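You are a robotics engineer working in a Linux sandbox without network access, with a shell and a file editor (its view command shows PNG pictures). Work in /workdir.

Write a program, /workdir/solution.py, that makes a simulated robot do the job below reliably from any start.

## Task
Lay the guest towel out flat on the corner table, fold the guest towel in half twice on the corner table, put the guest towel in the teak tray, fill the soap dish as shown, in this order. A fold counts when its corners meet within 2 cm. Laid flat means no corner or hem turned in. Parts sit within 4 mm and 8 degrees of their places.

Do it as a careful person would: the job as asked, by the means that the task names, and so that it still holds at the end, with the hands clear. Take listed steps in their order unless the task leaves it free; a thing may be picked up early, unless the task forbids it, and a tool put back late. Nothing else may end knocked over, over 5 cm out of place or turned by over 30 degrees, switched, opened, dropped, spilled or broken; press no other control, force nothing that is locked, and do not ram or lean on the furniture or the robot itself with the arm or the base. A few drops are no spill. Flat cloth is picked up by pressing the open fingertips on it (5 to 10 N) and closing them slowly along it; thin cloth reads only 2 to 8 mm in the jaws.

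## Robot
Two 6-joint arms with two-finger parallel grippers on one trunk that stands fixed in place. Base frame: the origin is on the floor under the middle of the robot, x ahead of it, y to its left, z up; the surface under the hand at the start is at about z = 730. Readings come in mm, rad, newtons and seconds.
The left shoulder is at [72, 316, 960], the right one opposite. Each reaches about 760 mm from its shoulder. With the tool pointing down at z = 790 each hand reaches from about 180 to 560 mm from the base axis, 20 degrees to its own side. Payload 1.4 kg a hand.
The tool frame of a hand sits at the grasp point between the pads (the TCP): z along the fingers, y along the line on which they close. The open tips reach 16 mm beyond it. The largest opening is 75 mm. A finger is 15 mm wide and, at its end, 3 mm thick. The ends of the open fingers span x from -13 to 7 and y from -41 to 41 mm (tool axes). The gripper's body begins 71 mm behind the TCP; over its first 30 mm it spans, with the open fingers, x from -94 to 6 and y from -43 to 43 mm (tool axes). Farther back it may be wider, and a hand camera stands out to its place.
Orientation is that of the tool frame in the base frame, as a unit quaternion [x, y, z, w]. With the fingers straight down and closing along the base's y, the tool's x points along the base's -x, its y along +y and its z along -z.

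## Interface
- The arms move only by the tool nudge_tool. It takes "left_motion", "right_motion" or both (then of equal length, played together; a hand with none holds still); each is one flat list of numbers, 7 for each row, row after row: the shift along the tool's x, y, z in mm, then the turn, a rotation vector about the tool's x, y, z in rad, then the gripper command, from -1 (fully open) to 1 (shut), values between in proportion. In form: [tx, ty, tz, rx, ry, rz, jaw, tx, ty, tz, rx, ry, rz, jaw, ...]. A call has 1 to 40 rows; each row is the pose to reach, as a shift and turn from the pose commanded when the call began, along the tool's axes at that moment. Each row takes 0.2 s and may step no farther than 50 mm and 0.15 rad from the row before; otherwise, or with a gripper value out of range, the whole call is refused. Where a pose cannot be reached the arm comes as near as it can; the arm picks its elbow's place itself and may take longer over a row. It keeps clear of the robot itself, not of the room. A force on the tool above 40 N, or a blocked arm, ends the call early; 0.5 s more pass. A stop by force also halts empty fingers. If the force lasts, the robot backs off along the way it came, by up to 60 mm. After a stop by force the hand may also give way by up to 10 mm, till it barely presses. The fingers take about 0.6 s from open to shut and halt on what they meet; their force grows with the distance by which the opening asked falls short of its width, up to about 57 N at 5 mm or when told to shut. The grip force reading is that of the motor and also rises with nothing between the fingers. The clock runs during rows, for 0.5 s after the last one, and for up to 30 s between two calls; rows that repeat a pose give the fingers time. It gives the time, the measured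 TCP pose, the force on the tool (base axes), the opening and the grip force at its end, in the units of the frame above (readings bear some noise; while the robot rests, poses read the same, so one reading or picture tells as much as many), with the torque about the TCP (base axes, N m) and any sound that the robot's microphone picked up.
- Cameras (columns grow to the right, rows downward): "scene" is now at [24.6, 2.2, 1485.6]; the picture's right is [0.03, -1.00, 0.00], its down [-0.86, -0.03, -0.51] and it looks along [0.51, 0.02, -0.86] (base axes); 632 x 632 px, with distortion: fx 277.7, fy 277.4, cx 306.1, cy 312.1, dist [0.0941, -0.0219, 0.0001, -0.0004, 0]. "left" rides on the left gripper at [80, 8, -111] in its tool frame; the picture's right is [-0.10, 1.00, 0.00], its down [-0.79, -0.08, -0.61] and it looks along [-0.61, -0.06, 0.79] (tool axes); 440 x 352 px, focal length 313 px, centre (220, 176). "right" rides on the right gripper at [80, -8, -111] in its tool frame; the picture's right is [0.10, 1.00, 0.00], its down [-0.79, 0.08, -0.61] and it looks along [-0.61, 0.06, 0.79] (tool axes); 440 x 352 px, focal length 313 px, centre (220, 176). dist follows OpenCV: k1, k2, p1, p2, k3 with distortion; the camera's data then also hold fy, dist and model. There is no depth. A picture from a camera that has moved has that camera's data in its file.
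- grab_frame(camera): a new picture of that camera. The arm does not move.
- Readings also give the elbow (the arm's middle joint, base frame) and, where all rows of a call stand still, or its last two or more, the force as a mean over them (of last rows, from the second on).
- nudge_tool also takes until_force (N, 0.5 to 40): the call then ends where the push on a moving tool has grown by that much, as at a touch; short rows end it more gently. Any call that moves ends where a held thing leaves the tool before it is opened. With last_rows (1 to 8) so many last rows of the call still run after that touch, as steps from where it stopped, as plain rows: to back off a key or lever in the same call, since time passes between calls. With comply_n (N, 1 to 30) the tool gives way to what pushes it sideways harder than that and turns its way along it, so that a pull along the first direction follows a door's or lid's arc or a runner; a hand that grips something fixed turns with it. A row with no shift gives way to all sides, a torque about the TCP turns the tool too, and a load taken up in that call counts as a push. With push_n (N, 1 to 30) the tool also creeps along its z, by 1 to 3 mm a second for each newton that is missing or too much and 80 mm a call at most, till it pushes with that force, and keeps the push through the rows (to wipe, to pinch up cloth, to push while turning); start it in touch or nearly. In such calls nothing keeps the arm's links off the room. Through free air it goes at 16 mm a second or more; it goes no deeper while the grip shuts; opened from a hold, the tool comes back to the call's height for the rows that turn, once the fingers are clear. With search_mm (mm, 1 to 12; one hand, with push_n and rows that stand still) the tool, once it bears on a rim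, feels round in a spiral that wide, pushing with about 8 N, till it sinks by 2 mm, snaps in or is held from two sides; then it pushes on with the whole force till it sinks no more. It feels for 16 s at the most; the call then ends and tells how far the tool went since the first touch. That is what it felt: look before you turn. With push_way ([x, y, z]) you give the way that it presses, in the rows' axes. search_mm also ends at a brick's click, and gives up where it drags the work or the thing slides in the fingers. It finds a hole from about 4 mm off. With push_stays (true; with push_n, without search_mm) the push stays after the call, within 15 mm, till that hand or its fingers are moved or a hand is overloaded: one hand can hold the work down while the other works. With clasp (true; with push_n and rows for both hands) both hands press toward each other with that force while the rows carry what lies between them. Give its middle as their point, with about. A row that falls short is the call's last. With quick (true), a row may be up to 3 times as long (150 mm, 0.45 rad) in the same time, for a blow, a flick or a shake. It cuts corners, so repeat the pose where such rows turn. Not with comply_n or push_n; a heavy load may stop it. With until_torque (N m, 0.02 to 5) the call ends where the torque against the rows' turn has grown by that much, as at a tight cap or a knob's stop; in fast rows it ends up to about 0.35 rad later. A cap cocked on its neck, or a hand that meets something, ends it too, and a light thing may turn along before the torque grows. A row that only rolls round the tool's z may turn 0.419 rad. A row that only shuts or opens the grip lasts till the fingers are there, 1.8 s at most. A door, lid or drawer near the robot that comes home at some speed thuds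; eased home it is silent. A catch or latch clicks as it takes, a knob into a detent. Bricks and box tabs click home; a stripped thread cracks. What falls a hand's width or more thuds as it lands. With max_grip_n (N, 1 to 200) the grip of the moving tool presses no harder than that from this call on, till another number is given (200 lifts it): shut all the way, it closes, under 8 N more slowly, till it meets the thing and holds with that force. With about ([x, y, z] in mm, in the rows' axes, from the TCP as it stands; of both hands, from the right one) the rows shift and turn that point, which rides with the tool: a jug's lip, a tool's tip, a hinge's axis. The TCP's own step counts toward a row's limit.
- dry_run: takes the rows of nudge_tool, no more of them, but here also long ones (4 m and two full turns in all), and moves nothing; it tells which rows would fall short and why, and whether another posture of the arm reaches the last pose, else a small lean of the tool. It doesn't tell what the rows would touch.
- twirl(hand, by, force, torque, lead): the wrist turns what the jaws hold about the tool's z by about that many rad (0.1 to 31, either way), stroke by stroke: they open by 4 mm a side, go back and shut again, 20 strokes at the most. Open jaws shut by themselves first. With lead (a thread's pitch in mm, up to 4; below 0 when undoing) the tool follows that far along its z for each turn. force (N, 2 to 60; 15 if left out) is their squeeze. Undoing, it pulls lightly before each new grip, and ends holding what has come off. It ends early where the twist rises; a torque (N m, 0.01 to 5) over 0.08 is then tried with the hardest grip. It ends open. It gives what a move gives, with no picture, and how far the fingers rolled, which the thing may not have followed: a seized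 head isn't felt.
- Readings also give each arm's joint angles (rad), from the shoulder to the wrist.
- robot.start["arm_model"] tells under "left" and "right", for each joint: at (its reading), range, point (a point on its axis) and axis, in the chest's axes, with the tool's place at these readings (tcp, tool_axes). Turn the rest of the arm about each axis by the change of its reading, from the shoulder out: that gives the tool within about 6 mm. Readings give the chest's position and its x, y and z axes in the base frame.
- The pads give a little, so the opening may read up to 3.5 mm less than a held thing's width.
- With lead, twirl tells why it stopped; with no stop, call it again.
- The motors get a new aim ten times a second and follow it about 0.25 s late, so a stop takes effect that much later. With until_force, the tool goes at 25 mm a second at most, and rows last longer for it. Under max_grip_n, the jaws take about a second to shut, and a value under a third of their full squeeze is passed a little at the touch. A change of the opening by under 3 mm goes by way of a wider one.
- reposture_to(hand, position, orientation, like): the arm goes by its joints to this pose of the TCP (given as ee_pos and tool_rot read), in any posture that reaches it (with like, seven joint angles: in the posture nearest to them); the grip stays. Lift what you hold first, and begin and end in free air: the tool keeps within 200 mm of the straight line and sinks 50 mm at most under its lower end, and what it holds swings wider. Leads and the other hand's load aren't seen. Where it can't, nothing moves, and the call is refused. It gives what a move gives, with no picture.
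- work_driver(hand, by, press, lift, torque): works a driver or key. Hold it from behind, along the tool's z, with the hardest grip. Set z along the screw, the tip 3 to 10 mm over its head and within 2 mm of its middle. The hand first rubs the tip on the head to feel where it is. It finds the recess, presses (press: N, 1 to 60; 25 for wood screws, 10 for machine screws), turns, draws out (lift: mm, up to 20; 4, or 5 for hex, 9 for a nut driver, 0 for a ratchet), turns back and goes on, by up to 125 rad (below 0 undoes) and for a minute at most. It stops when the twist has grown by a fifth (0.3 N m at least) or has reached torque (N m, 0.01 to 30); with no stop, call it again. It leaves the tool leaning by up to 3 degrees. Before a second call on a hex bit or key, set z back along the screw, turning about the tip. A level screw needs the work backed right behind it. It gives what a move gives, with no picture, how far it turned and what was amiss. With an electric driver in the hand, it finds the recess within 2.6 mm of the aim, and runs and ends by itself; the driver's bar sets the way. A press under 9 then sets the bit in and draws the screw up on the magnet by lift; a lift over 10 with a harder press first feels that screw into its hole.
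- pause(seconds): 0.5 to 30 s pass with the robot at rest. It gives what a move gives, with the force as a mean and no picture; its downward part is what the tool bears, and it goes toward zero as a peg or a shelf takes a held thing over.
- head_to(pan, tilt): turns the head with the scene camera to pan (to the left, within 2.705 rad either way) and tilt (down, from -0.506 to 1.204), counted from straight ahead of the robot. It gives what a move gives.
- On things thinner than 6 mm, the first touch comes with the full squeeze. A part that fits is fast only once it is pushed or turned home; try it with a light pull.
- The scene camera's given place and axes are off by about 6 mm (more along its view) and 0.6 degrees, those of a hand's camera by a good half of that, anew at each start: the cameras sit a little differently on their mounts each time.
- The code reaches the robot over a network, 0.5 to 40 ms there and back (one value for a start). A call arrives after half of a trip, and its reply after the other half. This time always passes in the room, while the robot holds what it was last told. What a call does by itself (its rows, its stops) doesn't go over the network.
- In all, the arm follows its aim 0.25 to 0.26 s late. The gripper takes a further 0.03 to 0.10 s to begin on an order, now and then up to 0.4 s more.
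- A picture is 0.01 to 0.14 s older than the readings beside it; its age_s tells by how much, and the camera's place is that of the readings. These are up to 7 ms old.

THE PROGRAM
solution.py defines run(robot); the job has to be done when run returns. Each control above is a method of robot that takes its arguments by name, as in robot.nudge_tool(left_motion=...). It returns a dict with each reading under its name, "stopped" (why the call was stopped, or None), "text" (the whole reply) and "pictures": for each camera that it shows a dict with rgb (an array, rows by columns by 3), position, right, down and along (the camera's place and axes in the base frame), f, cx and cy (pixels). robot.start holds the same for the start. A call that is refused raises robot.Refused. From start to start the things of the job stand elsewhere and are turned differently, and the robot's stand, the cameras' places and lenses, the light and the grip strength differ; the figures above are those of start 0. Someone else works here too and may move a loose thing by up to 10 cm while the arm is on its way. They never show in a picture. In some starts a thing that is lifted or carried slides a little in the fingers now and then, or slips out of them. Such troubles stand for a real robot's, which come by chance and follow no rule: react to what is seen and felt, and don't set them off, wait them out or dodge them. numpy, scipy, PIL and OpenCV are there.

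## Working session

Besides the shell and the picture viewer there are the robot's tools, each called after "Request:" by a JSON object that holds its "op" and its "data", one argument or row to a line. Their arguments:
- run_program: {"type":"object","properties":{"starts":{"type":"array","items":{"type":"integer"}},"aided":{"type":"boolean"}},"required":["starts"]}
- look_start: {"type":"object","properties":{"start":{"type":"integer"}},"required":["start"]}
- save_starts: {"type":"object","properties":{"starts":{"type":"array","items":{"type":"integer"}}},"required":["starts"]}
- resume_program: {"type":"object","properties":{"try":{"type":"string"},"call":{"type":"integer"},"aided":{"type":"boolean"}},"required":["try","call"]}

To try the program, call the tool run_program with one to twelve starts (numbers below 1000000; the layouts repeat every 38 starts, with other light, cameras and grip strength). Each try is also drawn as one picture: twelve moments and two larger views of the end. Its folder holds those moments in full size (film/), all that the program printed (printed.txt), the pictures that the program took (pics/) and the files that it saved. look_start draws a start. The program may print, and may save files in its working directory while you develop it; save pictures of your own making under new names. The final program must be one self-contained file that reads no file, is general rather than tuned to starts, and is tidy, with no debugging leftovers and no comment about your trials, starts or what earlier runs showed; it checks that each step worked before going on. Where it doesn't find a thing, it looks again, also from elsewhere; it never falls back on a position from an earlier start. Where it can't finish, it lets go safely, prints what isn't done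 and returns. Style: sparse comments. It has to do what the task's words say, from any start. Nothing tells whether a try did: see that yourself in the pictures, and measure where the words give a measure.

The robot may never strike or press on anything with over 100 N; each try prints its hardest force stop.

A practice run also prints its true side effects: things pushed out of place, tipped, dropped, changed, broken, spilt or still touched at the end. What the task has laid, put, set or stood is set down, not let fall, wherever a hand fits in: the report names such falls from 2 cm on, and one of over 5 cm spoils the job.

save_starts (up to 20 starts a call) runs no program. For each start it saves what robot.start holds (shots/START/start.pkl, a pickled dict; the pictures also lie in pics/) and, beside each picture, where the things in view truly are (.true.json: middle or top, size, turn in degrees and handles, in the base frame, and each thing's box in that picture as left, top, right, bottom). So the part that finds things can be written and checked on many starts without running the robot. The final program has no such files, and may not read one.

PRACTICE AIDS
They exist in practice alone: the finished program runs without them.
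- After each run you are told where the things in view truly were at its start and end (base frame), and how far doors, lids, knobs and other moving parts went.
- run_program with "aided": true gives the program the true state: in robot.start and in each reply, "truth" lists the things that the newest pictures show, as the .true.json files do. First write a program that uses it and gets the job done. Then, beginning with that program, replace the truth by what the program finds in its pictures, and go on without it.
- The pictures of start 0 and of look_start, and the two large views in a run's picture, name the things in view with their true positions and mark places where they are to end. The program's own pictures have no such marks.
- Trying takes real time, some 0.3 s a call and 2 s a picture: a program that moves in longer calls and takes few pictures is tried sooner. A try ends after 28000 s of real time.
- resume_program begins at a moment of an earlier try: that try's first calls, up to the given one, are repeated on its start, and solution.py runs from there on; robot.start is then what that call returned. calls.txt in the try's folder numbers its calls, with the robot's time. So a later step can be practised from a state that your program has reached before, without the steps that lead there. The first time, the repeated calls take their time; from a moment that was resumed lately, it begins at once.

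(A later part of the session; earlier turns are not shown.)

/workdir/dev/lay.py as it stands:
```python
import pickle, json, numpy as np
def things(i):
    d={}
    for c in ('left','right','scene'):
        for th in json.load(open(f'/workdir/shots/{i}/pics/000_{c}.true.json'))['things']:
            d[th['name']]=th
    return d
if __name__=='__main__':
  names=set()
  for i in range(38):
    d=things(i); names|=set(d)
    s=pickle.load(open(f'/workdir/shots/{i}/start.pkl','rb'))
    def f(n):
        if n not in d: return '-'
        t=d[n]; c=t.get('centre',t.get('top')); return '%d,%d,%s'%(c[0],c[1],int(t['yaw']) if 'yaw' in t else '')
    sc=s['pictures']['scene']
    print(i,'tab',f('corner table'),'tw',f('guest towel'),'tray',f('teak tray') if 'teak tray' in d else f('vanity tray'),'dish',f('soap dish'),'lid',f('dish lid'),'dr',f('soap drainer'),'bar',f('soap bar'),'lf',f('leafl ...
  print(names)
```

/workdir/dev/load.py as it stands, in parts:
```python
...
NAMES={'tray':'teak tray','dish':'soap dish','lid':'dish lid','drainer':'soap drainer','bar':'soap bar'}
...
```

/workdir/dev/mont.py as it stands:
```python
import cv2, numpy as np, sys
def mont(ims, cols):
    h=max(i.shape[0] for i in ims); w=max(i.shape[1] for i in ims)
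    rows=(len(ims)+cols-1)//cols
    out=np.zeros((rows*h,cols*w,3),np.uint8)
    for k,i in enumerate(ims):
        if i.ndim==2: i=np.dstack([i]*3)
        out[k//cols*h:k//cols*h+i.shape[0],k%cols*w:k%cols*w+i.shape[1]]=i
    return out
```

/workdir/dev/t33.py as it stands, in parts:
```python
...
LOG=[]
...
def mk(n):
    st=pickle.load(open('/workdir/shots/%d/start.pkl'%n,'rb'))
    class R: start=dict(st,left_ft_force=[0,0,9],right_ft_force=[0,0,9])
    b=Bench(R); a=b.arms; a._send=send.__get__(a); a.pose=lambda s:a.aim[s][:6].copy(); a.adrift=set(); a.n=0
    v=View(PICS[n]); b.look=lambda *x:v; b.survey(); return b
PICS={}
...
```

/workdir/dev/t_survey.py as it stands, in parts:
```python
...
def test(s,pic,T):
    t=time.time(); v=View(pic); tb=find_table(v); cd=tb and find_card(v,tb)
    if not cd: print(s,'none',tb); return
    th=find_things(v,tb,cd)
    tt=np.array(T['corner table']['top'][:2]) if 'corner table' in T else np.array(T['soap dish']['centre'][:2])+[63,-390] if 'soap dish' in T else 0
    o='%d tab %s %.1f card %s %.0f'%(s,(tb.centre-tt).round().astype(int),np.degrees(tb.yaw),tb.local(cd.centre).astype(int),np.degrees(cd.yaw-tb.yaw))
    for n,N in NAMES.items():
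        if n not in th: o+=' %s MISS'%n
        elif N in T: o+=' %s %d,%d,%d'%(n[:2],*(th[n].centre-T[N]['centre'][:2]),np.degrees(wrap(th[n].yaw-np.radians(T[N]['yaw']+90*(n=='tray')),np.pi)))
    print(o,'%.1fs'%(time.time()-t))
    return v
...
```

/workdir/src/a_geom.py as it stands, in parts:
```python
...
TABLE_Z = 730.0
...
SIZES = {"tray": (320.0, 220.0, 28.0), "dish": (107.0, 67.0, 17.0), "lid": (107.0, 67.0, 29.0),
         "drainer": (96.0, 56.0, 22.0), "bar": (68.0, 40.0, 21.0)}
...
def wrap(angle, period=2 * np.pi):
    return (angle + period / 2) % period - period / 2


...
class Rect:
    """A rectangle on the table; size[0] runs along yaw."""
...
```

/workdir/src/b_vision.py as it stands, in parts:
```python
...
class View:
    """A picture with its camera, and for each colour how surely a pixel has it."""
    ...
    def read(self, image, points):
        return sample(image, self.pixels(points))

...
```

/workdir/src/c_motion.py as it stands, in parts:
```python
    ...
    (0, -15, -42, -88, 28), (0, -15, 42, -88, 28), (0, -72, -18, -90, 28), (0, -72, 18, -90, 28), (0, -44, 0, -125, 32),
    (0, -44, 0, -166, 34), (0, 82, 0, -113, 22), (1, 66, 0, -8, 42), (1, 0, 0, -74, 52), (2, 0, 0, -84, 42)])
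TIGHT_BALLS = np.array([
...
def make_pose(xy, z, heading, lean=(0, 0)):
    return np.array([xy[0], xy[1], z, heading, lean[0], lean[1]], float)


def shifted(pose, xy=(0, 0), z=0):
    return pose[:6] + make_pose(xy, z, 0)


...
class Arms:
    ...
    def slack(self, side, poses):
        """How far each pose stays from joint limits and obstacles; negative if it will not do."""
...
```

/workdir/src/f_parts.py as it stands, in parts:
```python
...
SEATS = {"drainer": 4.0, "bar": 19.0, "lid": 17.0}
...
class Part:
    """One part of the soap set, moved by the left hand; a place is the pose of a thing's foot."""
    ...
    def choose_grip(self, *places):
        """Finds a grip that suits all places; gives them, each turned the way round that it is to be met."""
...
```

```bash
cd /workdir; cat src/g_towel.py src/h_fold.py
```

```text
# ---------------------------------------------------------------- handling the towel

SIGNS = {"left": 1, "right": -1}
OTHER = {"left": "right", "right": "left"}
PINCH_OPENING = 52.0
TOUCH_Z = CLOTH_Z + TIP
PRESS = 17.0
PRESS_Z = TOUCH_Z - PRESS
NEAR = -TOWEL_WIDTH / 2
INSET = 25.0


def pinch_point(corner, heading, margin=6, opening=PINCH_OPENING):
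    """Where to set the hand so that both fingertips stand just inside a corner."""
    inward = way(corner.out + np.pi + np.array([1, -1]) * (np.pi - corner.spread) / 2)
    depths = margin + opening / 2 * np.abs(inward @ across(way(heading))) + 8 * np.abs(inward @ way(heading))
    return corner.tip + np.linalg.solve(inward, depths)


def tips_at(xy, stance, above=0):
    """The pose with the fingertips that far above a place on the cloth."""
    return np.append(at_height(xy, CLOTH_Z + above) - TIP * frame(stance)[:, 2], stance[3:6])


def tips_of(pose):
    return pose[:3] + TIP * frame(pose)[:, 2]


def trailing(length, run):
    """Stops (distance gone, height of the fingertips) that lay hanging cloth down with its hem trailing."""
    heights = np.array([1.06, 0.85, 0.55, 0.25, 0]) * length
    return zip(np.array([0, 0.35, 0.72, 0.92, 1]) * length + np.array([0, 0.6, 0.8, 0.9, 1]) * (run - length), heights)


class Towel:
    """Lays the towel out on the site, a Rect whose first axis points away from the robot."""

    def __init__(self, bench, site):
        self.bench, self.arms, self.site = bench, bench.arms, site
        self.turns, self.view = {}, None

    def corners(self):
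        view = self.bench.look()
        return find_corners(view, towel_outline(view, self.bench.table))

    def corner_stance(self, side, corner):
        turns = np.arange(-12, 12) * np.pi / 12
        costs = 0.5 * np.abs(wrap(turns, np.pi)) + 0.1 * np.abs(turns)
        return self.arms.stance(side, at_height(corner.tip - 30 * way(corner.out), PRESS_Z), corner.out + turns, costs)

    def outline(self):
        """Looks at the towel, and gives the Rect round it and the widest gap between the two."""
        self.arms.park()
        self.view = self.bench.look()
        outline = towel_outline(self.view, self.bench.table)
        box = bounding_rect(outline, self.site.yaw)
        dent = norm(box.outline(20)[:, None] - outline).min(1).max()
        note('outline', box.centre, np.degrees(box.yaw), box.size, 'dent', dent)  #D
        return box, dent

    def corner_of(self, box, row, side):
        local = np.array([row, SIGNS[side]])
        return fit_corner(self.view, Corner(box.world(local * box.size / 2), box.yaw + angle_of(local)), 24)

    def press(self, poses, tolerance=4):
        """Sets the fingertips down on the cloth, and gives the points that they met."""
        arms = self.arms
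        hover = {side: shifted(pose, z=16) for side, pose in poses.items()}
        arms.move({side: shifted(pose, arms.aim[side][:2] - arms.pose(side)[:2]) for side, pose in hover.items()}, speed=15, rest=1)
        arms.settle(hover, tolerance, 2)
        spots = {side: tips_of(arms.pose(side))[:2] for side in poses}
        arms.move({side: shifted(arms.deeper(side, 9 * arms.give(side)), z=pose[2] - arms.aim[side][2])
                   for side, pose in poses.items()}, speed=15, rest=1)
        for _ in range(3):
            lacks = {side: 9 - arms.reading[side + "_ft_force"][2] for side in poses}
            deeper = {side: arms.deeper(side, min(lack * arms.give(side), 12)) for side, lack in lacks.items() if lack > 2}
            if deeper:
                arms.move(deeper, speed=6)
        return {side: at_height(spot, tips_of(arms.pose(side))[2]) for side, spot in spots.items()}

    def gather(self, sides):
        """Closes the pressed fingertips along the cloth and lifts the pleat a little."""
        arms = self.arms
        peek('press', sides)  #D
        arms.move({side: np.append(arms.deeper(side, -3 * arms.give(side)), SHUT) for side in sides}, speed=12, rest=1)
        arms.move({side: shifted(arms.aim[side], z=arms.pose(side)[2] + 28 - arms.aim[side][2]) for side in sides}, speed=20)
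        self.check_hold(sides)

    def pinch(self, side, corner):
        """Pinches a corner, aiming by the hand camera."""
        stance, _ = self.corner_stance(side, corner)
        self.arms.travel({side: np.append(tips_at(pinch_point(corner, stance[3]), stance, 28), PINCH_OPENING)})
        seen = fit_corner(self.bench.look(side), corner, 27)
        note('pinch', side, corner.tip, 'seen', seen.tip - corner.tip, 'fit %.2f' % seen.fit, np.degrees([seen.out, seen.spread, *stance[3:]]))  #D
        if seen.fit < 0.15:
            raise Trouble("the towel's corner is not where it was")
        outward = self.site.yaw + SIGNS[side] * np.pi / 2
        self.turns[side] = outward + wrap(seen.out - outward) - stance[3]
        self.press({side: tips_at(pinch_point(seen, stance[3]), stance)})
        self.gather([side])

    def check_hold(self, sides):
        if any(self.arms.gap(side) < 1 for side in sides):
            raise Trouble("the towel is not in the fingers")

    def holding(self, side, local, height, out):
        """The pose over a place on the site in which the held corner points out (counted towards its own side)."""
        xy = self.site.world(local)
        ahead = bearing(side, xy)
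        heading = self.site.yaw + SIGNS[side] * out - self.turns[side]
        return make_pose(xy, TOUCH_Z + height, np.clip(heading, ahead - 1.8, ahead + 1.8))

    def carry(self, stops, span, out, **options):
        """Moves both hands abreast through (depth on the site, height) stops."""
        self.arms.move({side: [self.holding(side, (depth, SIGNS[side] * span / 2), height, out) for depth, height in stops]
                        for side in SIDES}, **{"speed": 25, **options})
        self.check_hold(SIDES)

    def stretch(self, depth, height, out, start, limit):
        """Parts the hands until the cloth holds them back; gives the span that it allows."""
        for span in np.arange(start, limit + 1, 25):
            self.carry([(depth, height)], span, out)
            reached = norm(self.arms.pose("left")[:3] - self.arms.pose("right")[:3])
            note('stretch', span, reached)  #D
            if span - reached > 11:
                break
        return reached - 0.5 * (span - reached)

    def release(self, strokes, opening=PINCH_OPENING):
        """Undoes the pinches: the fingertips spread the cloth as they open, and stroke it out."""
        arms = self.arms
        down = {side: arms.deeper(side, 7 + 3 * arms.give(side)) for side in strokes}
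        arms.move({side: [down[side], np.append(shifted(down[side], stroke / 2, 2), opening), shifted(down[side], stroke, 4)]
                   for side, stroke in strokes.items()}, speed=10, rest=1)
        arms.move({side: shifted(arms.pose(side), z=30) for side in strokes}, speed=20)

    def draw_tail(self, side):
        """Lets the towel hang from one hand, then trails it so that its lowest corner lies free."""
        sign = SIGNS[side]
        top = self.site.world((-40, -sign * 130))
        ahead = bearing(side, top)
        start = self.arms.aim[side]
        hanging = make_pose(top, 1330, ahead, 1.5 * way(ahead))
        rising = make_pose((start[:2] + top) / 2, 1080, (start[3] + ahead) / 2, 0.6 * way(ahead))
        self.arms.move({side: [rising, hanging]}, speed=30, rest=3)
        self.check_hold([side])
        peek('hang')  #D
        self.arms.move({side: [self.holding(side, (-40, sign * aside), height, np.pi / 2)
                               for aside, height in ((70, 460), (250, 360), (290, 230))]}, speed=25)
        self.check_hold([side])

    def spread(self):
        """Works from any heap to a hold on both ends of a long edge."""
        arms = self.arms
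        arms.park()
        options = [(self.corner_stance(side, corner), side, corner) for corner in self.corners()[:4] for side in SIDES]
        _, first, corner = min(options, key=lambda o: 0.05 * o[0][1] - o[2].quality
                               - 0.03 * SIGNS[o[1]] * np.sin(o[2].out - self.site.yaw))
        self.pinch(first, corner)
        self.draw_tail(first)
        second = OTHER[first]
        self.pinch(second, max(self.corners(), key=lambda c: SIGNS[second] * self.site.local(c.tip)[1] + 60 * c.quality))
        span = self.stretch(NEAR + 250, 280, np.pi / 2, 480, 580) - 10
        peek('diag')  #D
        self.carry([(NEAR + 270 - gone, max(height, 30)) for gone, height in trailing(220, 260)], span, np.pi / 2)
        arms.move({second: self.holding(second, (NEAR + 5, SIGNS[second] * 230), 8, np.pi / 2)})
        self.release({second: np.zeros(2)})
        arms.park([second])
        expected = self.site.world((NEAR + 220, SIGNS[second] * 130))
        self.pinch(second, min(self.corners(), key=lambda c: norm(c.tip - expected) - 100 * c.quality))

    def lay(self):
        span = self.stretch(NEAR + 30, 320, np.pi / 4, 400, 500)
        self.carry([(NEAR - 35, 315)], span, np.pi / 4, rest=3)
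        peek('edge')  #D
        self.carry([(NEAR - 35 + gone, height + 2) for gone, height in trailing(275, 300)], span, np.pi / 4, speed=20)
        peek('laid')  #D
        self.release({side: np.array([16, SIGNS[side] * 20]) @ self.site.axes for side in SIDES})
        peek('free', SIDES)  #D
        self.arms.park()

    def smooth(self, box, row):
        """Strokes the far (row 1) or near (row -1) corners outward."""
        arms, stances = self.arms, {}
        corners = {side: self.corner_of(box, row, side) for side in SIDES}
        outward = {side: np.array([[row], [SIGNS[side]]]) * box.axes for side in SIDES}
        slack = np.clip(TOWEL_WIDTH - box.size[0], 0, 40)
        pull = np.array([slack + 12 if row > 0 else 3, 22])
        for side, corner in corners.items():
            end = corner.tip + (pull - [18, 32]) @ outward[side]
            stances[side], _ = arms.stance(side, at_height(end, PRESS_Z), corner.out + np.arange(-6, 6) * np.pi / 6, cant=0.6)
        arms.travel({side: np.append(tips_at(corners[side].tip - [18, 32] @ outward[side], stances[side], 28), PINCH_OPENING)
                     for side in SIDES})
        tips = {side: fit_corner(self.bench.look(side), corners[side], 27).tip for side in SIDES}
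        arms.grip(SIDES, 4)
        self.press({side: tips_at(tips[side] - [18, 32] @ outward[side], stances[side], 5) for side in SIDES})
        arms.move({side: shifted(arms.aim[side], pull @ outward[side]) for side in SIDES}, speed=8, rest=1)
        peek('smooth', SIDES)  #D
        arms.move({side: shifted(arms.aim[side], z=60) for side in SIDES}, speed=15)

    def flatten(self):
        """Smooths the towel if it lies open, and tells whether it then lies flat."""
        for row in (1, -1, 1, None):
            box, dent = self.outline()
            short = (self.site.size - box.size).max()
            if short < 12 and dent < 13:
                return True
            if short > 70 or dent > 70 or not row:
                return False
            self.smooth(box, row)

    def lay_flat(self):
        for _ in range(4):
            try:
                self.spread()
                self.lay()
            except Trouble as trouble:
                note(trouble)  #D
                self.arms.move({side: shifted(self.arms.aim[side], z=TOUCH_Z + 30 - self.arms.aim[side][2]) for side in SIDES if self.arms.aim[side][6] < 1})
                self.arms.grip(SIDES, OPEN)
            if self.flatten():
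                return
        raise Trouble("the towel does not lie flat")


# ---------------------------------------------------------------- folding

PLEAT = 25.0
DRAG_LEAN = 0.8
TRAY_FLOOR = 6.0


class Folder(Towel):
    """Folds the flat towel and carries it to the tray."""

    def take_edge(self, edge):
        """Pinches both corners of an edge; gives for each hand its stance, its spot on the edge and its offset."""
        arms, spots, stances, offsets = self.arms, {}, {}, {}
        corners = {side: fit_corner(self.view, corner_at(edge, -SIGNS[side]), 24) for side in SIDES}
        insets = {side: np.array([-PLEAT - 6, 21 * SIGNS[side]]) @ edge.axes for side in SIDES}
        for side in SIDES:
            point = at_height(corners[side].tip + insets[side], PRESS_Z)
            stances[side], _ = arms.stance(side, point, edge.yaw + np.array([1, -1]) * np.pi / 2, cant=0)
        arms.travel({side: np.append(tips_at(corners[side].tip + insets[side], stances[side], 32), PINCH_OPENING) for side in SIDES})
        views = {side: self.bench.look(side) for side in SIDES}
        seen = {side: sure_corner(views[side], corners[side]) for side in SIDES}
        for side, met in self.press({side: tips_at(seen[side].tip + insets[side], stances[side]) for side in SIDES}, 2).items():
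            tip = fit_corner(views[side], seen[side], 12, met[2]).tip
            spots[side] = np.array([-PLEAT, (met[:2] - tip) @ edge.axes[1]])
            offsets[side] = at_height(tip - corners[side].tip, met[2] - CLOTH_Z)
        note('spots', spots, offsets)  #D
        self.gather(SIDES)

        def poses(hem, height, tips=None):
            tips = tips or {side: corner_at(hem, -SIGNS[side]).tip for side in SIDES}
            return {side: tips_at(tips[side] + spots[side] @ hem.axes + offsets[side][:2],
                                  stances[side] + make_pose((0, 0), 0, hem.yaw - edge.yaw), height + offsets[side][2]) for side in SIDES}

        return poses

    def follow(self, stops, **options):
        self.arms.move({side: [stop[side] for stop in stops] for side in stops[0]}, **{"speed": 20, **options})
        self.check_hold(stops[0])

    def fold_lengthwise(self):
        """Lifts the near edge, trails the far half out under it, and sets the corners on the lower ones."""
        box, _ = self.outline()
        edge = edge_of(Rect(box.centre, box.yaw, (TOWEL_WIDTH, TOWEL_LENGTH)), -1)
        poses = self.take_edge(edge)
        self.follow([poses(edge.moved(ahead), height) for ahead, height in ((-35, 85), (-25, 195), (30, 265))], speed=25, rest=3)
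        self.follow([poses(edge.moved(ahead), height) for ahead, height in ((-60, 210), (-145, 140), (-158, 95))], rest=1)
        view = self.bench.look()
        hem = fit_hem(view, edge, CLOTH_Z)
        lower = {side: sure_corner(view, corner_at(hem, -SIGNS[side]), 9).tip for side in SIDES}
        note('hem', edge.local(hem.centre), np.degrees(hem.yaw - edge.yaw), lower)  #D
        down = poses(hem, 26, lower)
        self.follow([poses(hem.moved(ahead), height) for ahead, height in ((-100, 95), (-50, 75), (-12, 48))] + [down], rest=1)
        self.arms.settle(down, 2, 2)
        pp('down'); peek('down', SIDES)  #D
        self.arms.grip(SIDES, OPEN, speed=15, rest=1)
        peek('open', SIDES)  #D

    def near_corner(self, view, end, layers):
        flank = -np.sign(end.axes[1] @ self.site.axes[0])
        return fit_corner(view, corner_at(end, flank), 21, stack_z(layers), 50)

    def take_end(self, end, layers, aside):
        """Pleats one end against a fingertip that stands on the table, so that all layers are held; gives the pose."""
        arms, corner = self.arms, self.near_corner(self.view, end, layers)
        ahead = unit(end.centre - corner.tip) @ end.axes[1] * end.axes[1]
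        opening = 2 * PLEAT + 3.5 * layers
        inset = aside * ahead - (opening / 2 - 4) * end.axes[0]
        stance, _ = arms.stance("right", at_height(corner.tip + inset, PRESS_Z), angle_of(ahead), cant=0)
        stance[4:] -= (3 * layers - 1) / opening * end.axes[0]
        arms.travel({"right": np.append(tips_at(corner.tip + inset - 35 * ahead, stance, 25 + LAYER * layers), opening)})
        seen = sure_corner(self.bench.look("right"), corner, z=stack_z(layers))
        note('end', seen.tip - corner.tip, seen.fit)  #D
        pose = tips_at(seen.tip + inset, stance, 1.5 * layers)
        arms.move({"right": shifted(pose, z=30)})
        met = self.press({"right": pose}, 1.5)["right"]
        self.gather(["right"])
        return tips_at(met[:2], stance, met[2] - CLOTH_Z)

    def fold_across(self):
        """Turns one end of the strip over on to the other."""
        arms, aside = self.arms, 60
        box, _ = self.outline()
        strip = Rect(box.centre, box.yaw + np.pi / 2, box.size[::-1])
        left_end = make_pose(strip.world((TOWEL_LENGTH / 2, 15)), PRESS_Z, box.yaw)
        sense = self.sense = -1 if arms.slack("right", left_end)[0] > 5 else 1
        start, end = self.take_end(edge_of(strip, -sense), 2, aside), edge_of(strip, sense)
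        pp('held')  #D

        def over(back, height, lean, nearer=0):
            stance = make_pose((0, 0), 0, start[3] + wrap(end.yaw - strip.yaw, np.pi), -lean * end.axes[0])
            return {"right": tips_at(end.world((33 * lean - 62 - back, sense * (end.size[1] / 2 - aside + nearer))), stance, height)}

        # The layers end level only if the hand leans back as it lets go; the strip is drawn to where it can.
        room = np.clip(205 + strip.gap(self.bench.things["tray"]), 0, 300) * (sense > 0)
        drag, lean = next(((drag, lean) for lean in np.arange(DRAG_LEAN, 0, -0.05) for drag in np.linspace(0, room, 30)
                           if arms.slack("right", over(drag + 10, 22, lean)["right"])[0] > 0), (room, 0))
        note('drag', sense, drag, lean)  #D
        self.follow([{"right": shifted(start, ahead * end.axes[0], height)} for ahead, height in ((60, 90), (75 - drag, 135))], rest=1)
        view = self.bench.look()
        expected = end.moved(-drag)  #D
        end = fit_hem(view, end.moved(20 - drag), stack_z(2))
        corner = self.near_corner(view, end, 2)
        note('end', expected.local(end.centre), np.degrees(end.yaw - expected.yaw), corner.tip)  #D
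        self.follow([over(210, 150, 0.5 * lean), over(100, 100, 0.85 * lean), over(45, 60, lean, 28)], rest=1)
        seen = sure_corner(self.bench.look("right"), corner, 42, stack_z(2), 45)
        note('target', seen.tip - corner.tip, seen.fit)  #D
        end.centre += seen.tip - corner_at(end, sense).tip
        self.follow([over(35, 55, lean), over(0, 22, lean)], rest=1)
        arms.settle(over(0, 22, lean), 2, 2)
        pp('down'); peek('down', ['right'])  #D
        arms.move({"right": np.append(shifted(arms.aim["right"], -21 * end.axes[0], 30 * np.sin(lean)), 68)}, speed=12, rest=2)
        arms.move({"right": [shifted(arms.aim["right"], ahead * end.axes[0], rise) for ahead, rise in ((45, 15), (60, 70))]}, speed=15)

    def put_in_tray(self):
        """Lifts the folded towel by the end with the corners and trails it into the tray."""
        arms, tray = self.arms, self.bench.things["tray"]
        box, _ = self.outline()
        end = edge_of(Rect(box.centre, box.yaw + np.pi / 2, box.size[::-1]), self.sense)
        start = self.take_end(end, 4, 72)
        pp('held'); print(arms.gap('right')); peek('held', ['right'])  #D
        inward = way(self.site.yaw + wrap(tray.yaw - self.site.yaw, np.pi))

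        def over(back, height):
            xy = tray.centre + (back + 45 - TOWEL_LENGTH / 4) * inward
            heading = min(angle_of(inward) + self.sense * np.pi / 2, bearing("right", xy) + 1.9)
            return {"right": tips_at(xy, make_pose(xy, 0, heading, 0.2 * inward), TRAY_FLOOR + height)}

        lifted = [{"right": shifted(start, -back * end.axes[0], height)} for back, height in ((50, 90), (130, 245))]
        self.follow(lifted + [over(205, 240)], rest=3)
        pp('over')  #D
        self.follow([over(205 - gone, height + 16) for gone, height in trailing(185, 205)], speed=15, rest=1)
        pp('down'); peek('down', ['right']); keep('down', w=self)  #D
        arms.move({"right": np.append(shifted(arms.aim["right"], -20 * inward), OPEN)}, speed=12, rest=1)
        peek('open', ['right'])  #D
        arms.move({"right": shifted(arms.aim["right"], z=50)}, speed=15)
```

```bash
cd /workdir; cat dev/lg.sh; cat dev/sh.py; tail -n 14 runs/064_start16/log.txt | cut -c1-200; echo; tail -n 22 runs/064_start18/log.txt | cut -c1-200
```

```text
#!/bin/bash
# lg.sh run from-pattern count
grep -m1 -A$3 -- "$2" /workdir/runs/$1*/log.txt | sed -E 's/\.[0-9]+([] ])/\1/g; s/\.([] ])/\1/g; s/ +/ /g; s/\[ /[/g; s/hand out of reach, approached as far as the arm can//g; s/the arm would//g' | cut -c1-${4:-210}
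# sh.py cols run:pattern[:mode] ...   mode: t(top) T(top fine) r(raw) h(raw half) c(scene crop)
exec(open('/workdir/dev/load.py').read())
ims=[]
def zoom(f):
    p=pic(f)[0]; v=View(p); ys,xs=np.nonzero(cv2.erode(v.colours['teal'],disc(1))>0.5); h=int(max(np.ptp(xs)*.4,np.ptp(ys)*.5))+14; x,y=(xs.min()+xs.max())//2,(ys.min()+ys.max())//2
    return cv2.resize(bgr(p['rgb'][max(y-h,0):y+h,max(x-h*5//4,0):x+h*5//4]),(264,211),interpolation=cv2.INTER_CUBIC)
for a in sys.argv[2:]:
    run,pat,mode=(a.split(':')+['t'])[:3]
    for f in sorted(set(f for q in pat.split(',') for f in pics(run,q))):
        p=pic(f)[0]; m=mode if 'dist' in p or mode in 'rh' else 'h' if mode=='z' else 'r'
        im={'t':lambda:topim(p),'T':lambda:topim(p,size=(600,400),step=1.4),'s':lambda:topim(p,size=(760,520),step=3),'r':lambda:bgr(p['rgb']),'h':lambda:cv2.resize(bgr(p['rgb']),None,fx=.6,fy=.6,interpolation=cv2.INTER_AREA),'z':lambda:zoom(f),'c':lambda:bgr(p['rgb'][130:430,120:500])}[m]()
        ims.append(label(im,f.split('start')[1][:-4]))
save(ims,int(sys.argv[1]))
# locate dish [-36.2  -5.   -9.7] [ 6.6  0.  -0.1] 0.12
Traceback (most recent call last):
  File "solution.py", line 1495, in run
    try: _main(_G['robot'])
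         ~~~~~^^^^^^^^^^^^^
  File "solution.py", line 1429, in experiment
    b.refresh(); Part(b,n).stack(); b.stacked.append(n); peek('after',['left']); print(n,rel(n))
                 ~~~~~~~~~~~~~~~^^
  File "solution.py", line 1052, in stack
    dish = self.locate("dish", dish)
  File "solution.py", line 987, in locate
    raise Trouble(f"the {name} is not where it was")
<run_path>.Trouble: the dish is not where it was


30 pic p011_l
# held [8.9 1.3 0.3] [-1.7  0.3  2.8] 0.21
# dish [ 1.6  1.8 -0.3] 0.44 miss [-6.5 -1.2 -5.1] [ 1.1  0.5 -0.5] true 1,-3 z22 y-1 t1
31 t53  l n1 [381.4  62.1 781.4] [-91  -2 -28] F [ 4 -2 -1] g 54.4
32 t54  l n1 [381.5  62.2 781.3] [-91  -1 -28] F [3 0 0] g 54.4
33 t55  l n1 [380.5  61.5 782. ] [-92  -1 -28] F [-2  3  0] g 54.4
34 pic p012_l
# held [ 0.5 17.2 -0.3] [1.3 1.6 0.1] 0.49
# dish [-0. -0.  0.] 0.0 miss [ -2.6 -18.3   1.1] [-0.5 -0.5 -0.1] true -4,-3 z16 y0 t0
Traceback (most recent call last):
  File "solution.py", line 1495, in run
    try: _main(_G['robot'])
         ~~~~~^^^^^^^^^^^^^
  File "solution.py", line 1429, in experiment
    b.refresh(); Part(b,n).stack(); b.stacked.append(n); peek('after',['left']); print(n,rel(n))
                 ~~~~~~~~~~~~~~~^^
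  File "solution.py", line 1055, in stack
    seat = self.line_up(dish)
  File "solution.py", line 1042, in line_up
    raise Trouble("the dish is not where it was")
<run_path>.Trouble: the dish is not where it was
```

```bash
cd /workdir; grep -v '^ \|^Trace' runs/064_start18/log.txt | cut -c1-170 | sed -n '10,60p'; ls runs/064_start16/*.pkl | tail -5; ls runs/064_start25/*.pkl | tail -8
```

```text
10 pic p004_l
11 t20  l n8 [338.   61.9 827.4] [4 0 0] F [-1  0 -1] g 75.0
12 pic p005_l
# calib left [ 0.8  1.4 -7. ] 0.65 [ 1.3  2.3 -0.1] [ 1.3 -0.1]
# calib left [ 0.8  1.4 -7. ] 0.66 [ 3.5  2.4 -0.5] [1.  0.1]
# calib left [ 0.8  1.4 -7. ] 0.61 [ 4.5  3.4 -0.4] [0.9 0.3]
13 t26  l n17 [ 331.7  484.5 1208.9] [34 70 48] F [ 1  0 -2] g 75.0
14 pic p006_s [[400,-176,733],[320,-321,733],[334,-449,733],[446,-170,733]] 0.24 819.0
# grip drainer 0.81 0.0 0.5
15 t33  l n26 [378.2  95.5 808.3] [-88   1 -28] F [1 1 2] g 75.0
16 pic p007_l
# locate dish [ 4.6  1.7 -0.4] [-4.4  1.5  1.3] 0.63
17 t37  l n14 [260.8  23.2 807. ] [-160  -27   -6] F [1 0 2] g 75.0
18 pic p008_l
# locate drainer [-1.4  1.5 -0. ] [-2.1 -0.2 -0.8] 0.67
19 t40  l n3 [235.8  16.6 782.6] [-163  -28   -7] F [ 1 -1  0] g 75.0
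20 pic p009_l
# again [ 0.2 -1.1  0.2] 0.61
21 t41  l n1 [235.8  16.7 782.5] [-163  -28   -8] F [1 0 0] g 75.0
22 t42  l n1 [234.6  14.1 782.1] [-163  -28   -8] F [0 0 0] g 75.0
23 t43  l n1 [234.9  14.  780. ] [-163  -28   -8] F [0 1 0] g 75.0
24 t44  l n3 [235.8  11.8 769. ] [-163  -28   -8] F [-1  0  1] g 75.0 !! None ["left hand out of reach, approached as far as the arm can: row 2 (row 2: the arm would meet
25 t44  l n1 [235.7  11.8 769.1] [-163  -28   -8] F [0 0 0] g 75.0 !! None ["left hand out of reach, approached as far as the arm can: row 1 (row 1: the arm would meet th
26 t47  l n5 [233.9  13.  767.6] [-162  -28   -8] F [0 1 0] g 54.4
27 t48  l n4 [234.7  13.2 808.9] [-162  -28   -8] F [-1  2  0] g 54.4
28 pic p010_l
# held [7.9 6.8 0.4] [ 0.3  2.5 -1.4] 0.22
29 t52  l n17 [386.8  63.4 787.6] [-92  -2 -28] F [-1 -1  1] g 54.4
30 pic p011_l
# held [8.9 1.3 0.3] [-1.7  0.3  2.8] 0.21
# dish [ 1.6  1.8 -0.3] 0.44 miss [-6.5 -1.2 -5.1] [ 1.1  0.5 -0.5] true 1,-3 z22 y-1 t1
31 t53  l n1 [381.4  62.1 781.4] [-91  -2 -28] F [ 4 -2 -1] g 54.4
32 t54  l n1 [381.5  62.2 781.3] [-91  -1 -28] F [3 0 0] g 54.4
33 t55  l n1 [380.5  61.5 782. ] [-92  -1 -28] F [-2  3  0] g 54.4
34 pic p012_l
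# held [ 0.5 17.2 -0.3] [1.3 1.6 0.1] 0.49
# dish [-0. -0.  0.] 0.0 miss [ -2.6 -18.3   1.1] [-0.5 -0.5 -0.1] true -4,-3 z16 y0 t0
<run_path>.Trouble: the dish is not where it was

runs/064_start16/p027_l.pkl
runs/064_start16/p028_l_free.pkl
runs/064_start16/p029_l_after.pkl
runs/064_start16/p030_s.pkl
runs/064_start16/p031_l.pkl
runs/064_start25/p025_l_free.pkl
runs/064_start25/p026_l_after.pkl
runs/064_start25/p027_s.pkl
runs/064_start25/p028_l.pkl
runs/064_start25/p029_l.pkl
runs/064_start25/p030_l.pkl
runs/064_start25/p031_l.pkl
runs/064_start25/p032_l.pkl
```

```bash
cd /workdir; python3 dev/sh.py 4 064_start18:p007,p008,p009,p010,p011,p012:h 064_start18:p006:c
```

```text
Traceback (most recent call last):
  File "/workdir/dev/sh.py", line 13, in <module>
    save(ims,int(sys.argv[1]))
    ~~~~^^^^^^^^^^^^^^^^^^^^^^
  File "<string>", line 10, in save
  File "/workdir/dev/mont.py", line 3, in mont
    h=max(i.shape[0] for i in ims); w=max(i.shape[1] for i in ims)
ValueError: max() iterable argument is empty
```

View /workdir/v/s.png

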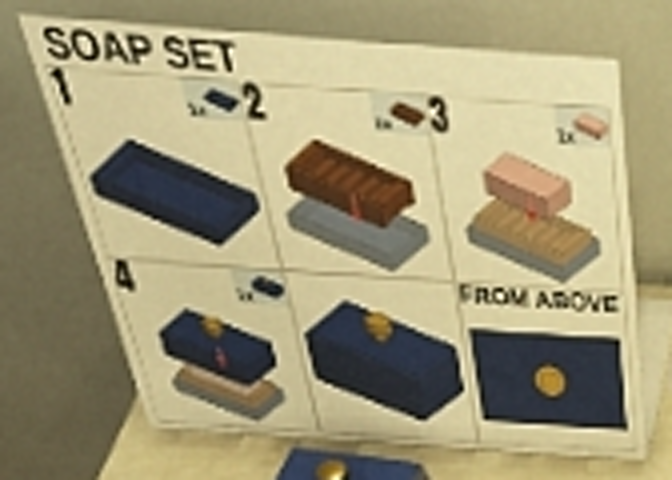

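```bash
cd /workdir; cat dev/load.py; cat dev/t33.py | head -30; grep -n "!!" runs/064_start18/log.txt | cut -c1-400
```

```text
import glob, pickle, time, sys
for _f in sorted(glob.glob('/workdir/src/[a-z]_*.py')): exec(compile(open(_f).read(),_f,'exec'))
from mont import mont
from lay import things as true_things
np.set_printoptions(precision=1,suppress=True,linewidth=170)
NAMES={'tray':'teak tray','dish':'soap dish','lid':'dish lid','drainer':'soap drainer','bar':'soap bar'}
def poly(im,uv,c=(0,0,255),closed=True): cv2.polylines(im,[np.round(np.asarray(uv)*16).astype(np.int32)],closed,c,1,cv2.LINE_AA,4)
def label(im,t): cv2.putText(im,str(t),(3,14),0,0.5,(0,0,255),1); return im
def bgr(a): return np.ascontiguousarray(np.clip(a,0,255)[...,::-1].astype(np.uint8))
def save(ims,c): cv2.imwrite('/workdir/v/s.png',mont(ims,c))
def pic(path):
    p,t,l=pickle.load(open(path,'rb')); p['rgb']=cv2.imdecode(p['rgb'],-1); return p,{x['name']:x for x in t or []},l
def pics(run,pat): return sorted(glob.glob('/workdir/runs/%s/p*%s*.pkl'%(run if '_' in run else run+'_*',pat)))
def topim(p,c=None,size=(760,520),step=2,z=733):
    v=View(p)
    if c is None:
        g=Grid(Rect((480,-100),0,(700,1400)),5); m=v.chart(v.colours['teal'],g,z)>.5; c=g.points[m].mean(0) if m.any() else (450,0)
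    g=Grid(Rect(c,-np.pi/2,size),step); return bgr(v.chart(np.float32(p['rgb']),g,z))[::-1].copy()
def handview(p,l,s='left',mount=np.zeros(3),tilt=(0,0)):
    r=pose_of(s,l[s+'_ee_pos'],Rotation.from_quat(l[s+'_tool_rot']).as_matrix()); o=way(bearing(s,r))
    return HandView(p,r+np.r_[0,0,0,0,o*tilt[0]+across(o)*tilt[1]],r,l[s+'_finger_gap'],np.array(mount))
def f1(a): return '['+' '.join('%.1f'%x for x in a)+']'
def drawpart(im,v,name,place):
    P,_,W=edge_points(name,place,v.eye,12)
    for u in v.pixels(P[W>0.1]): cv2.circle(im,tuple(np.round(u*16).astype(int)),5,(0,0,255),-1,cv2.LINE_AA,4)
    return im
def retilt(v,t):
    h=v.hand+np.r_[0,0,0,0,t]; R=frame(h)@frame(v.hand).T; v.eye=h[:3]+R@(v.eye-h[:3]); v.axes=R@v.axes; v.hand=h
exec(open('load.py').read())
LOG=[]
def note(*a): LOG.append(a)
def pp(t): LOG.append((t,))
def peek(*a): pass
def keep(*a,**k): pass
def send(self,sides,rows,o):
    for s,g in zip(sides,rows[-1]): self.aim[s]=g
    sl=min(self.slack(s,rows[:,k,:6]).min() for k,s in enumerate(sides))
    if sl<-2: LOG.append(('slack',sl))
    self.n+=len(rows); return True
def fit_corner(v,c,*a,**k): c.fit=1; return c
def fit_hem(v,g,z): global HEM; HEM=g.moved(-15); return HEM
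def register(*a): return np.zeros(2)
cloth_evidence=lambda v:np.ones((632,632),np.float32)
def mk(n):
    st=pickle.load(open('/workdir/shots/%d/start.pkl'%n,'rb'))
    class R: start=dict(st,left_ft_force=[0,0,9],right_ft_force=[0,0,9])
    b=Bench(R); a=b.arms; a._send=send.__get__(a); a.pose=lambda s:a.aim[s][:6].copy(); a.adrift=set(); a.n=0
    v=View(PICS[n]); b.look=lambda *x:v; b.survey(); return b
PICS={}
for f in sorted(glob.glob('/workdir/runs/*/p001_s*.pkl')):
    n=int(f.split('start')[1].split('/')[0])
    if n not in PICS and n<38: PICS[n]=pic(f)[0]
if __name__=='__main__':
  for n in map(int,sys.argv[1:]) if sys.argv[1:] else sorted(PICS):
    b=mk(n); a=b.arms; site=choose_site(b); w=Towel(b,site); HEM=None; LOG.clear(); a.n=0
    def outline():
        a.park(); return (site if HEM is None else Rect(HEM.world((-125,0)),site.yaw,(250,300))),0
    w.outline=outline; t=time.time(); fold_twice(w)
31:24 t44  l n3 [235.8  11.8 769. ] [-163  -28   -8] F [-1  0  1] g 75.0 !! None ["left hand out of reach, approached as far as the arm can: row 2 (row 2: the arm would meet the robot's body; short by 4.0 mm and 0.0 rad)"]
32:25 t44  l n1 [235.7  11.8 769.1] [-163  -28   -8] F [0 0 0] g 75.0 !! None ["left hand out of reach, approached as far as the arm can: row 1 (row 1: the arm would meet the robot's body; short by 13.0 mm and 0.0 rad)"]
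```

```bash
cd /workdir; python3 dev/sh.py 4 064_start18:007,008,009,010,011,012:h 064_start18:006:c 064_start16:031:h
```

```text
(no output)
```

View /workdir/v/s.png

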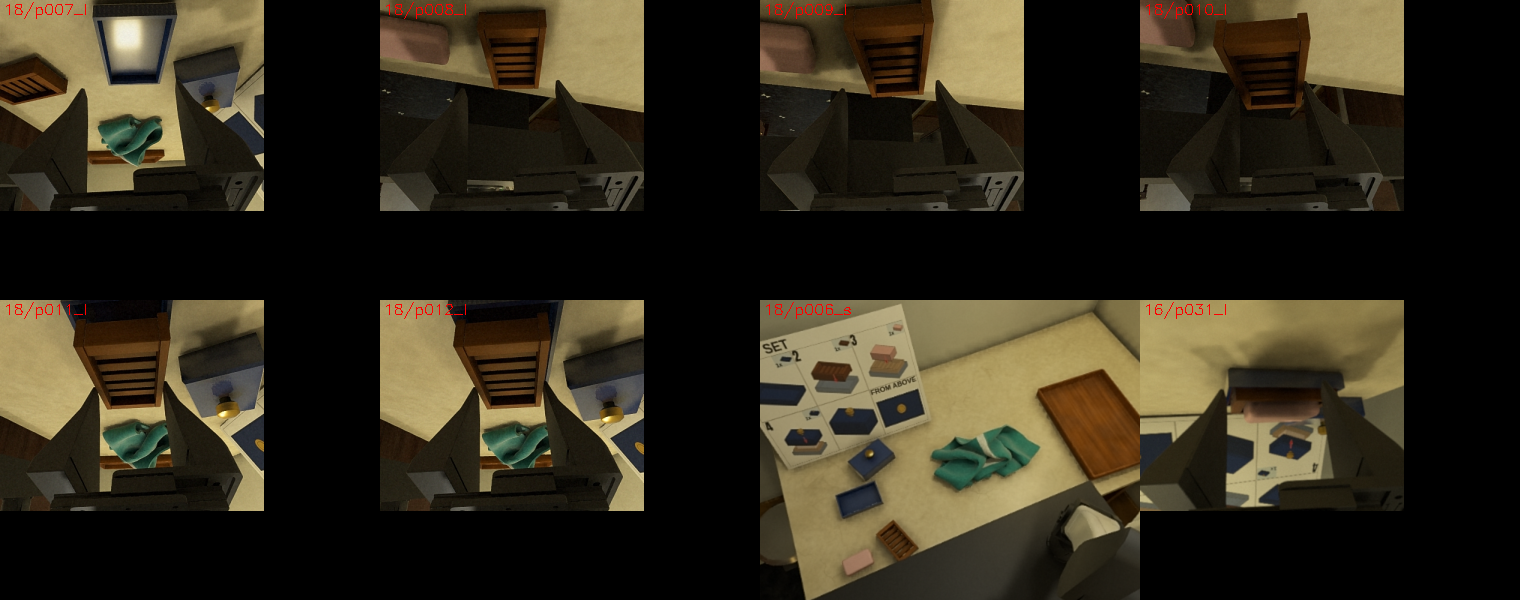

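```bash
cd /workdir; python3 - <<'E'
import re
s=open('src/c_motion.py').read()
s=s.replace("(0, -44, 0, -166, 34), (0, 82, 0, -113, 22),","(0, -104, -35, -83, 7), (0, -104, 35, -83, 7), (0, -44, 0, -166, 34), (0, 82, 0, -113, 22),\n   ")
open('src/c_motion.py','w').write(s)
E
cd dev; cat > t35.py <<'E'
__name__='x'; exec(open('t33.py').read())
b=mk(18); print('guard pose slack', b.arms.slack('left',np.r_[235.8,11.8,769,np.radians([-163,-28,-8])]))
for n in range(38):
    b=mk(n); o=[]; d=b.things['dish']; D=make_pose(d.centre,TABLE_Z,d.yaw)
    for name in SEATS:
        p=Part(b,name); t=b.things[name]; r=[]
        for pl in (make_pose(t.centre,TABLE_Z,t.yaw),shifted(D,z=SEATS[name])):
            LOG.clear(); p.choose_grip(pl); c=LOG[-1][2]-abs(p.lean)-.1*abs(p.turn-np.pi/2); r.append('%.2f'%p.lean+('!%d'%(c*10) if c>.05 else '')+('@%d'%np.degrees(p.turn) if name=='lid' else ''))
        o.append('%d,%d,%d '%(*t.centre,np.degrees(wrap(t.yaw,np.pi)))+'/'.join(r).replace('-0.00','0').replace('0.00','0'))
    print(n,'%d,%d,%d'%(*d.centre,np.degrees(d.yaw)),' | '.join(o))
E
python3 t35.py
```

```text
guard pose slack [2.3]Traceback (most recent call last):
  File "/workdir/dev/t35.py", line 4, in <module>
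    b=mk(n); o=[]; d=b.things['dish']; D=make_pose(d.centre,TABLE_Z,d.yaw)
  File "<string>", line 20, in mk
KeyError: 0
```

```bash
cd /workdir/dev; sed -i 's/for n in range(38):/for n in sorted(PICS):/' t35.py; python3 t35.py
```

```text
guard pose slack [2.3]
2 430,216,90 314,295,65 0/0 | 329,143,-42 0/0 | 533,246,-83 -0.05@157/0@90
3 443,478,90 283,329,-21 0/0 | 372,583,-5 0/0 | 540,427,-67 0@157/0@90
8 484,279,90 395,246,-78 0/0 | 295,310,39 0/0 | 581,278,-85 -0.05@157/0@90
9 496,385,91 378,431,-2 0/0 | 331,292,46 0/0 | 581,372,83 0.25@90/0@90
13 429,378,90 291,477,-26 0/0 | 305,278,84 0/0 | 530,410,85 -0.05@22/0@90
15 477,323,90 303,280,-68 0/0 | 457,425,14 0/0 | 571,358,-90 -0.05!1@22/0@90
16 546,475,88 433,512,-7 0/0 | 587,326,75 -0.05/0 | 636,578,86 0.70@112/0@45
17 433,480,90 284,542,-44 0/0 | 338,414,-3 0/0 | 545,523,86 0.35@90/0@90
18 378,64,92 231,12,19 -0.30!8/0 | 222,111,-85 0!30/0 | 477,0,-68 0@112/0@90
24 546,371,92 438,375,-82 0/0 | 333,307,83 0/0 | 638,316,-75 0.50@90/0@22
25 448,423,90 334,523,64 0/0 | 305,381,-45 0/0 | 542,466,77 0@45/0@90
26 444,322,90 316,369,-62 0/0 | 323,251,68 0/0 | 540,359,82 -0.15@22/0@90
27 432,317,90 384,189,-84 0/0 | 339,353,-61 0/0 | 530,278,-83 0.40@90/0@90
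33 494,281,90 390,326,58 0/0 | 324,173,-18 0/0 | 599,314,-82 -0.20@22/0@90
35 467,168,91 331,191,-77 0/0 | 287,79,-78 0/0 | 562,170,-87 0.45@90/0@90
```

```bash
cd /workdir/dev; cat lay.py | head -20; cat >> t33.py <<'E'
E
cat > mk2.py <<'E'
__name__='x'; exec(open('/workdir/dev/t33.py').read())
import os
try: TC=pickle.load(open('/workdir/dev/tc.pkl','rb'))
except Exception: TC={}
_ft,_fc=find_table,find_card
def mk2(n):
    global find_table,find_card,find_things
    st=pickle.load(open('/workdir/shots/%d/start.pkl'%n,'rb'))
    if n not in PICS: PICS[n]=st['pictures']['scene']
    if n not in TC:
        v=View(PICS[n]); t=_ft(v); c=_fc(v,t); TC[n]=[(r.centre,r.yaw,r.size) for r in (t,c)]; pickle.dump(TC,open('/workdir/dev/tc.pkl','wb'))
    T=true_things(n)
    find_table=lambda v:Rect(*TC[n][0]); find_card=lambda v,t:Rect(*TC[n][1])
    find_things=lambda *a:{k:Rect(T[v]['centre'],np.radians(T[v]['yaw'])+(np.pi/2 if T[v]['size'][1]>T[v]['size'][0] else 0),SIZES[k]) for k,v in NAMES.items()}
    return mk(n)
E
python3 - <<'E'
exec(open('/workdir/dev/mk2.py').read())
print(true_things(18)['soap bar'])
E
```

```text
import pickle, json, numpy as np
def things(i):
    d={}
    for c in ('left','right','scene'):
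        for th in json.load(open(f'/workdir/shots/{i}/pics/000_{c}.true.json'))['things']:
            d[th['name']]=th
    return d
if __name__=='__main__':
  names=set()
  for i in range(38):
    d=things(i); names|=set(d)
    s=pickle.load(open(f'/workdir/shots/{i}/start.pkl','rb'))
    def f(n):
        if n not in d: return '-'
        t=d[n]; c=t.get('centre',t.get('top')); return '%d,%d,%s'%(c[0],c[1],int(t['yaw']) if 'yaw' in t else '')
    sc=s['pictures']['scene']
    print(i,'tab',f('corner table'),'tw',f('guest towel'),'tray',f('teak tray') if 'teak tray' in d else f('vanity tray'),'dish',f('soap dish'),'lid',f('dish lid'),'dr',f('soap drainer'),'bar',f('soap bar'),'lf',f('leaflet'),'f%d'%sc['f'],s['head pan, tilt'],sc['rgb'].shape[0])
  print(names)
{'name': 'soap bar', 'centre': [227.0, 117.0, 740.0], 'size': [68.0, 40.0, 21.0], 'yaw': 94.0, 'tilt': 0, 'foot_top_z': [730.0, 751.0], 'box': [202, 379, 235, 406]}
```

```bash
cd /workdir/dev; sed -i "1s/.*/exec(open('mk2.py').read())/; 2d; s/for n in sorted(PICS):/for n in [k for k in range(38) if k not in PICS]:/; s/b=mk(n)/b=mk2(n)/" t35.py; python3 t35.py
```

```text
Traceback (most recent call last):
  File "/workdir/dev/t35.py", line 3, in <module>
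    b=mk2(n); o=[]; d=b.things['dish']; D=make_pose(d.centre,TABLE_Z,d.yaw)
  File "<string>", line 15, in mk2
  File "<string>", line 20, in mk
  File "/workdir/src/e_bench.py", line 62, in survey
    self.refresh()
    ~~~~~~~~~~~~^^
  File "/workdir/src/e_bench.py", line 67, in refresh
    self.things = find_things(view, self.table, self.card, self.stacked)
                  ~~~~~~~~~~~^^^^^^^^^^^^^^^^^^^^^^^^^^^^^^^^^^^^^^^^^^^
  File "<string>", line 14, in <lambda>
KeyError: 'teak tray'
```

```bash
cd /workdir/dev; sed -i "s/for k,v in NAMES.items()}/for k,v in NAMES.items() if v in T}/" mk2.py; python3 t35.py 2>&1 | tail -30
```

```text
0 482,470,-90 390,518,-89 0/0 | 401,311,0 0/0 | 571,436,83 -0.05@45/0@90
1 482,370,-90 369,357,-72 0/0 | 361,225,68 0/0 | 578,353,74 0@45/0@90
4 482,170,-90 280,-1,-80 0/0 | 418,25,-87 0/0 | 572,206,-84 -0.25@135/0@90
5 482,270,-90 325,295,-70 0/0 | 410,160,48 0/0 | 572,136,-88 -0.15@135/0@90
6 532,420,-90 358,315,72 0/0 | 565,299,-33 0.15/0 | 620,420,85 0.45@90/0@22
7 482,320,-90 353,409,58 0/0 | 363,204,-34 0/0 | 582,391,-85 -0.15@22/0@90
10 432,320,-90 322,196,-32 0/0 | 271,344,-8 -0.15/0 | 524,268,81 -0.10@157/0@90
11 432,320,-90 388,196,-58 0/0 | 290,169,77 0/0 | 523,383,-85 0.05@90/0@90
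12 432,220,-90 274,104,72 0/0 | 363,331,3 0/0 | 530,250,-90 -0.05!1@157/0@90
Traceback (most recent call last):
  File "/workdir/dev/t35.py", line 3, in <module>
    b=mk2(n); o=[]; d=b.things['dish']; D=make_pose(d.centre,TABLE_Z,d.yaw)
                      ~~~~~~~~^^^^^^^^
KeyError: 'dish'
```

```bash
cd /workdir/dev; sed -i "s/if k not in PICS\]:/if k not in PICS and k>14 and all(v in true_things(k) for v in list(NAMES.values())[1:])]:/" t35.py; python3 t35.py 2>&1 | tail -30; python3 lay.py | grep -E '^(14|19|18) ' | cut -c1-200
```

```text
20 432,320,-90 272,406,65 0/0 | 377,197,-27 0/0 | 530,231,-72 0@135/0@90
21 382,270,-90 229,205,58 -0.30!1/0 | 375,122,-1 0/0 | 484,373,-79 0@90/0@90
22 532,420,-90 421,345,5 0/0 | 414,438,-81 0/0 | 626,314,-84 0.40@90/0@22
23 482,470,-90 385,325,-13 0/0 | 276,402,74 0/0 | 574,371,81 0@0/0@90
28 482,270,-90 343,185,-59 0/0 | 376,379,-16 0/0 | 577,204,81 0@22/0@90
29 482,270,-90 365,315,22 0/0 | 319,125,56 0/0 | 568,215,86 0@157/0@90
30 482,320,-90 333,427,27 0/0 | 382,180,14 0/0 | 580,275,77 0.40@112/0@90
31 432,20,-90 327,115,63 0/0 | 286,-11,61 0/0 | 526,-84,81 0.55@67/0@90
32 432,220,-90 312,137,-64 0/0 | 328,262,4 0/0 | 544,207,88 0@157/0@90
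34 432,320,-90 304,397,-28 0/0 | 379,198,49 0/0 | 531,355,81 0@22/0@90
36 432,320,-90 308,305,-71 0/0 | 331,182,88 0/0 | 538,333,-84 0.50@90/0@90
37 532,370,-90 403,471,-34 0/0 | 421,339,-78 0/0 | 619,411,-90 0.45@90/0@45
14 tab - tw 377,-315, tray 206,-615,-133 dish - lid 527,-98,-41 dr 588,66,118 bar 493,106,-126 lf 672,-310,-129 f295 [-0.648, 1.141] 632
18 tab - tw 364,-277, tray 341,-630,-94 dish 382,70,-90 lid 481,4,-68 dr 236,17,20 bar 227,117,94 lf - f302 [-0.408, 1.129] 632
19 tab 595,-120,-90 tw 460,-50, tray 542,-405,-102 dish - lid 630,238,-87 dr 399,346,-128 bar 371,181,-34 lf - f239 [-0.063, 0.908] 632
```

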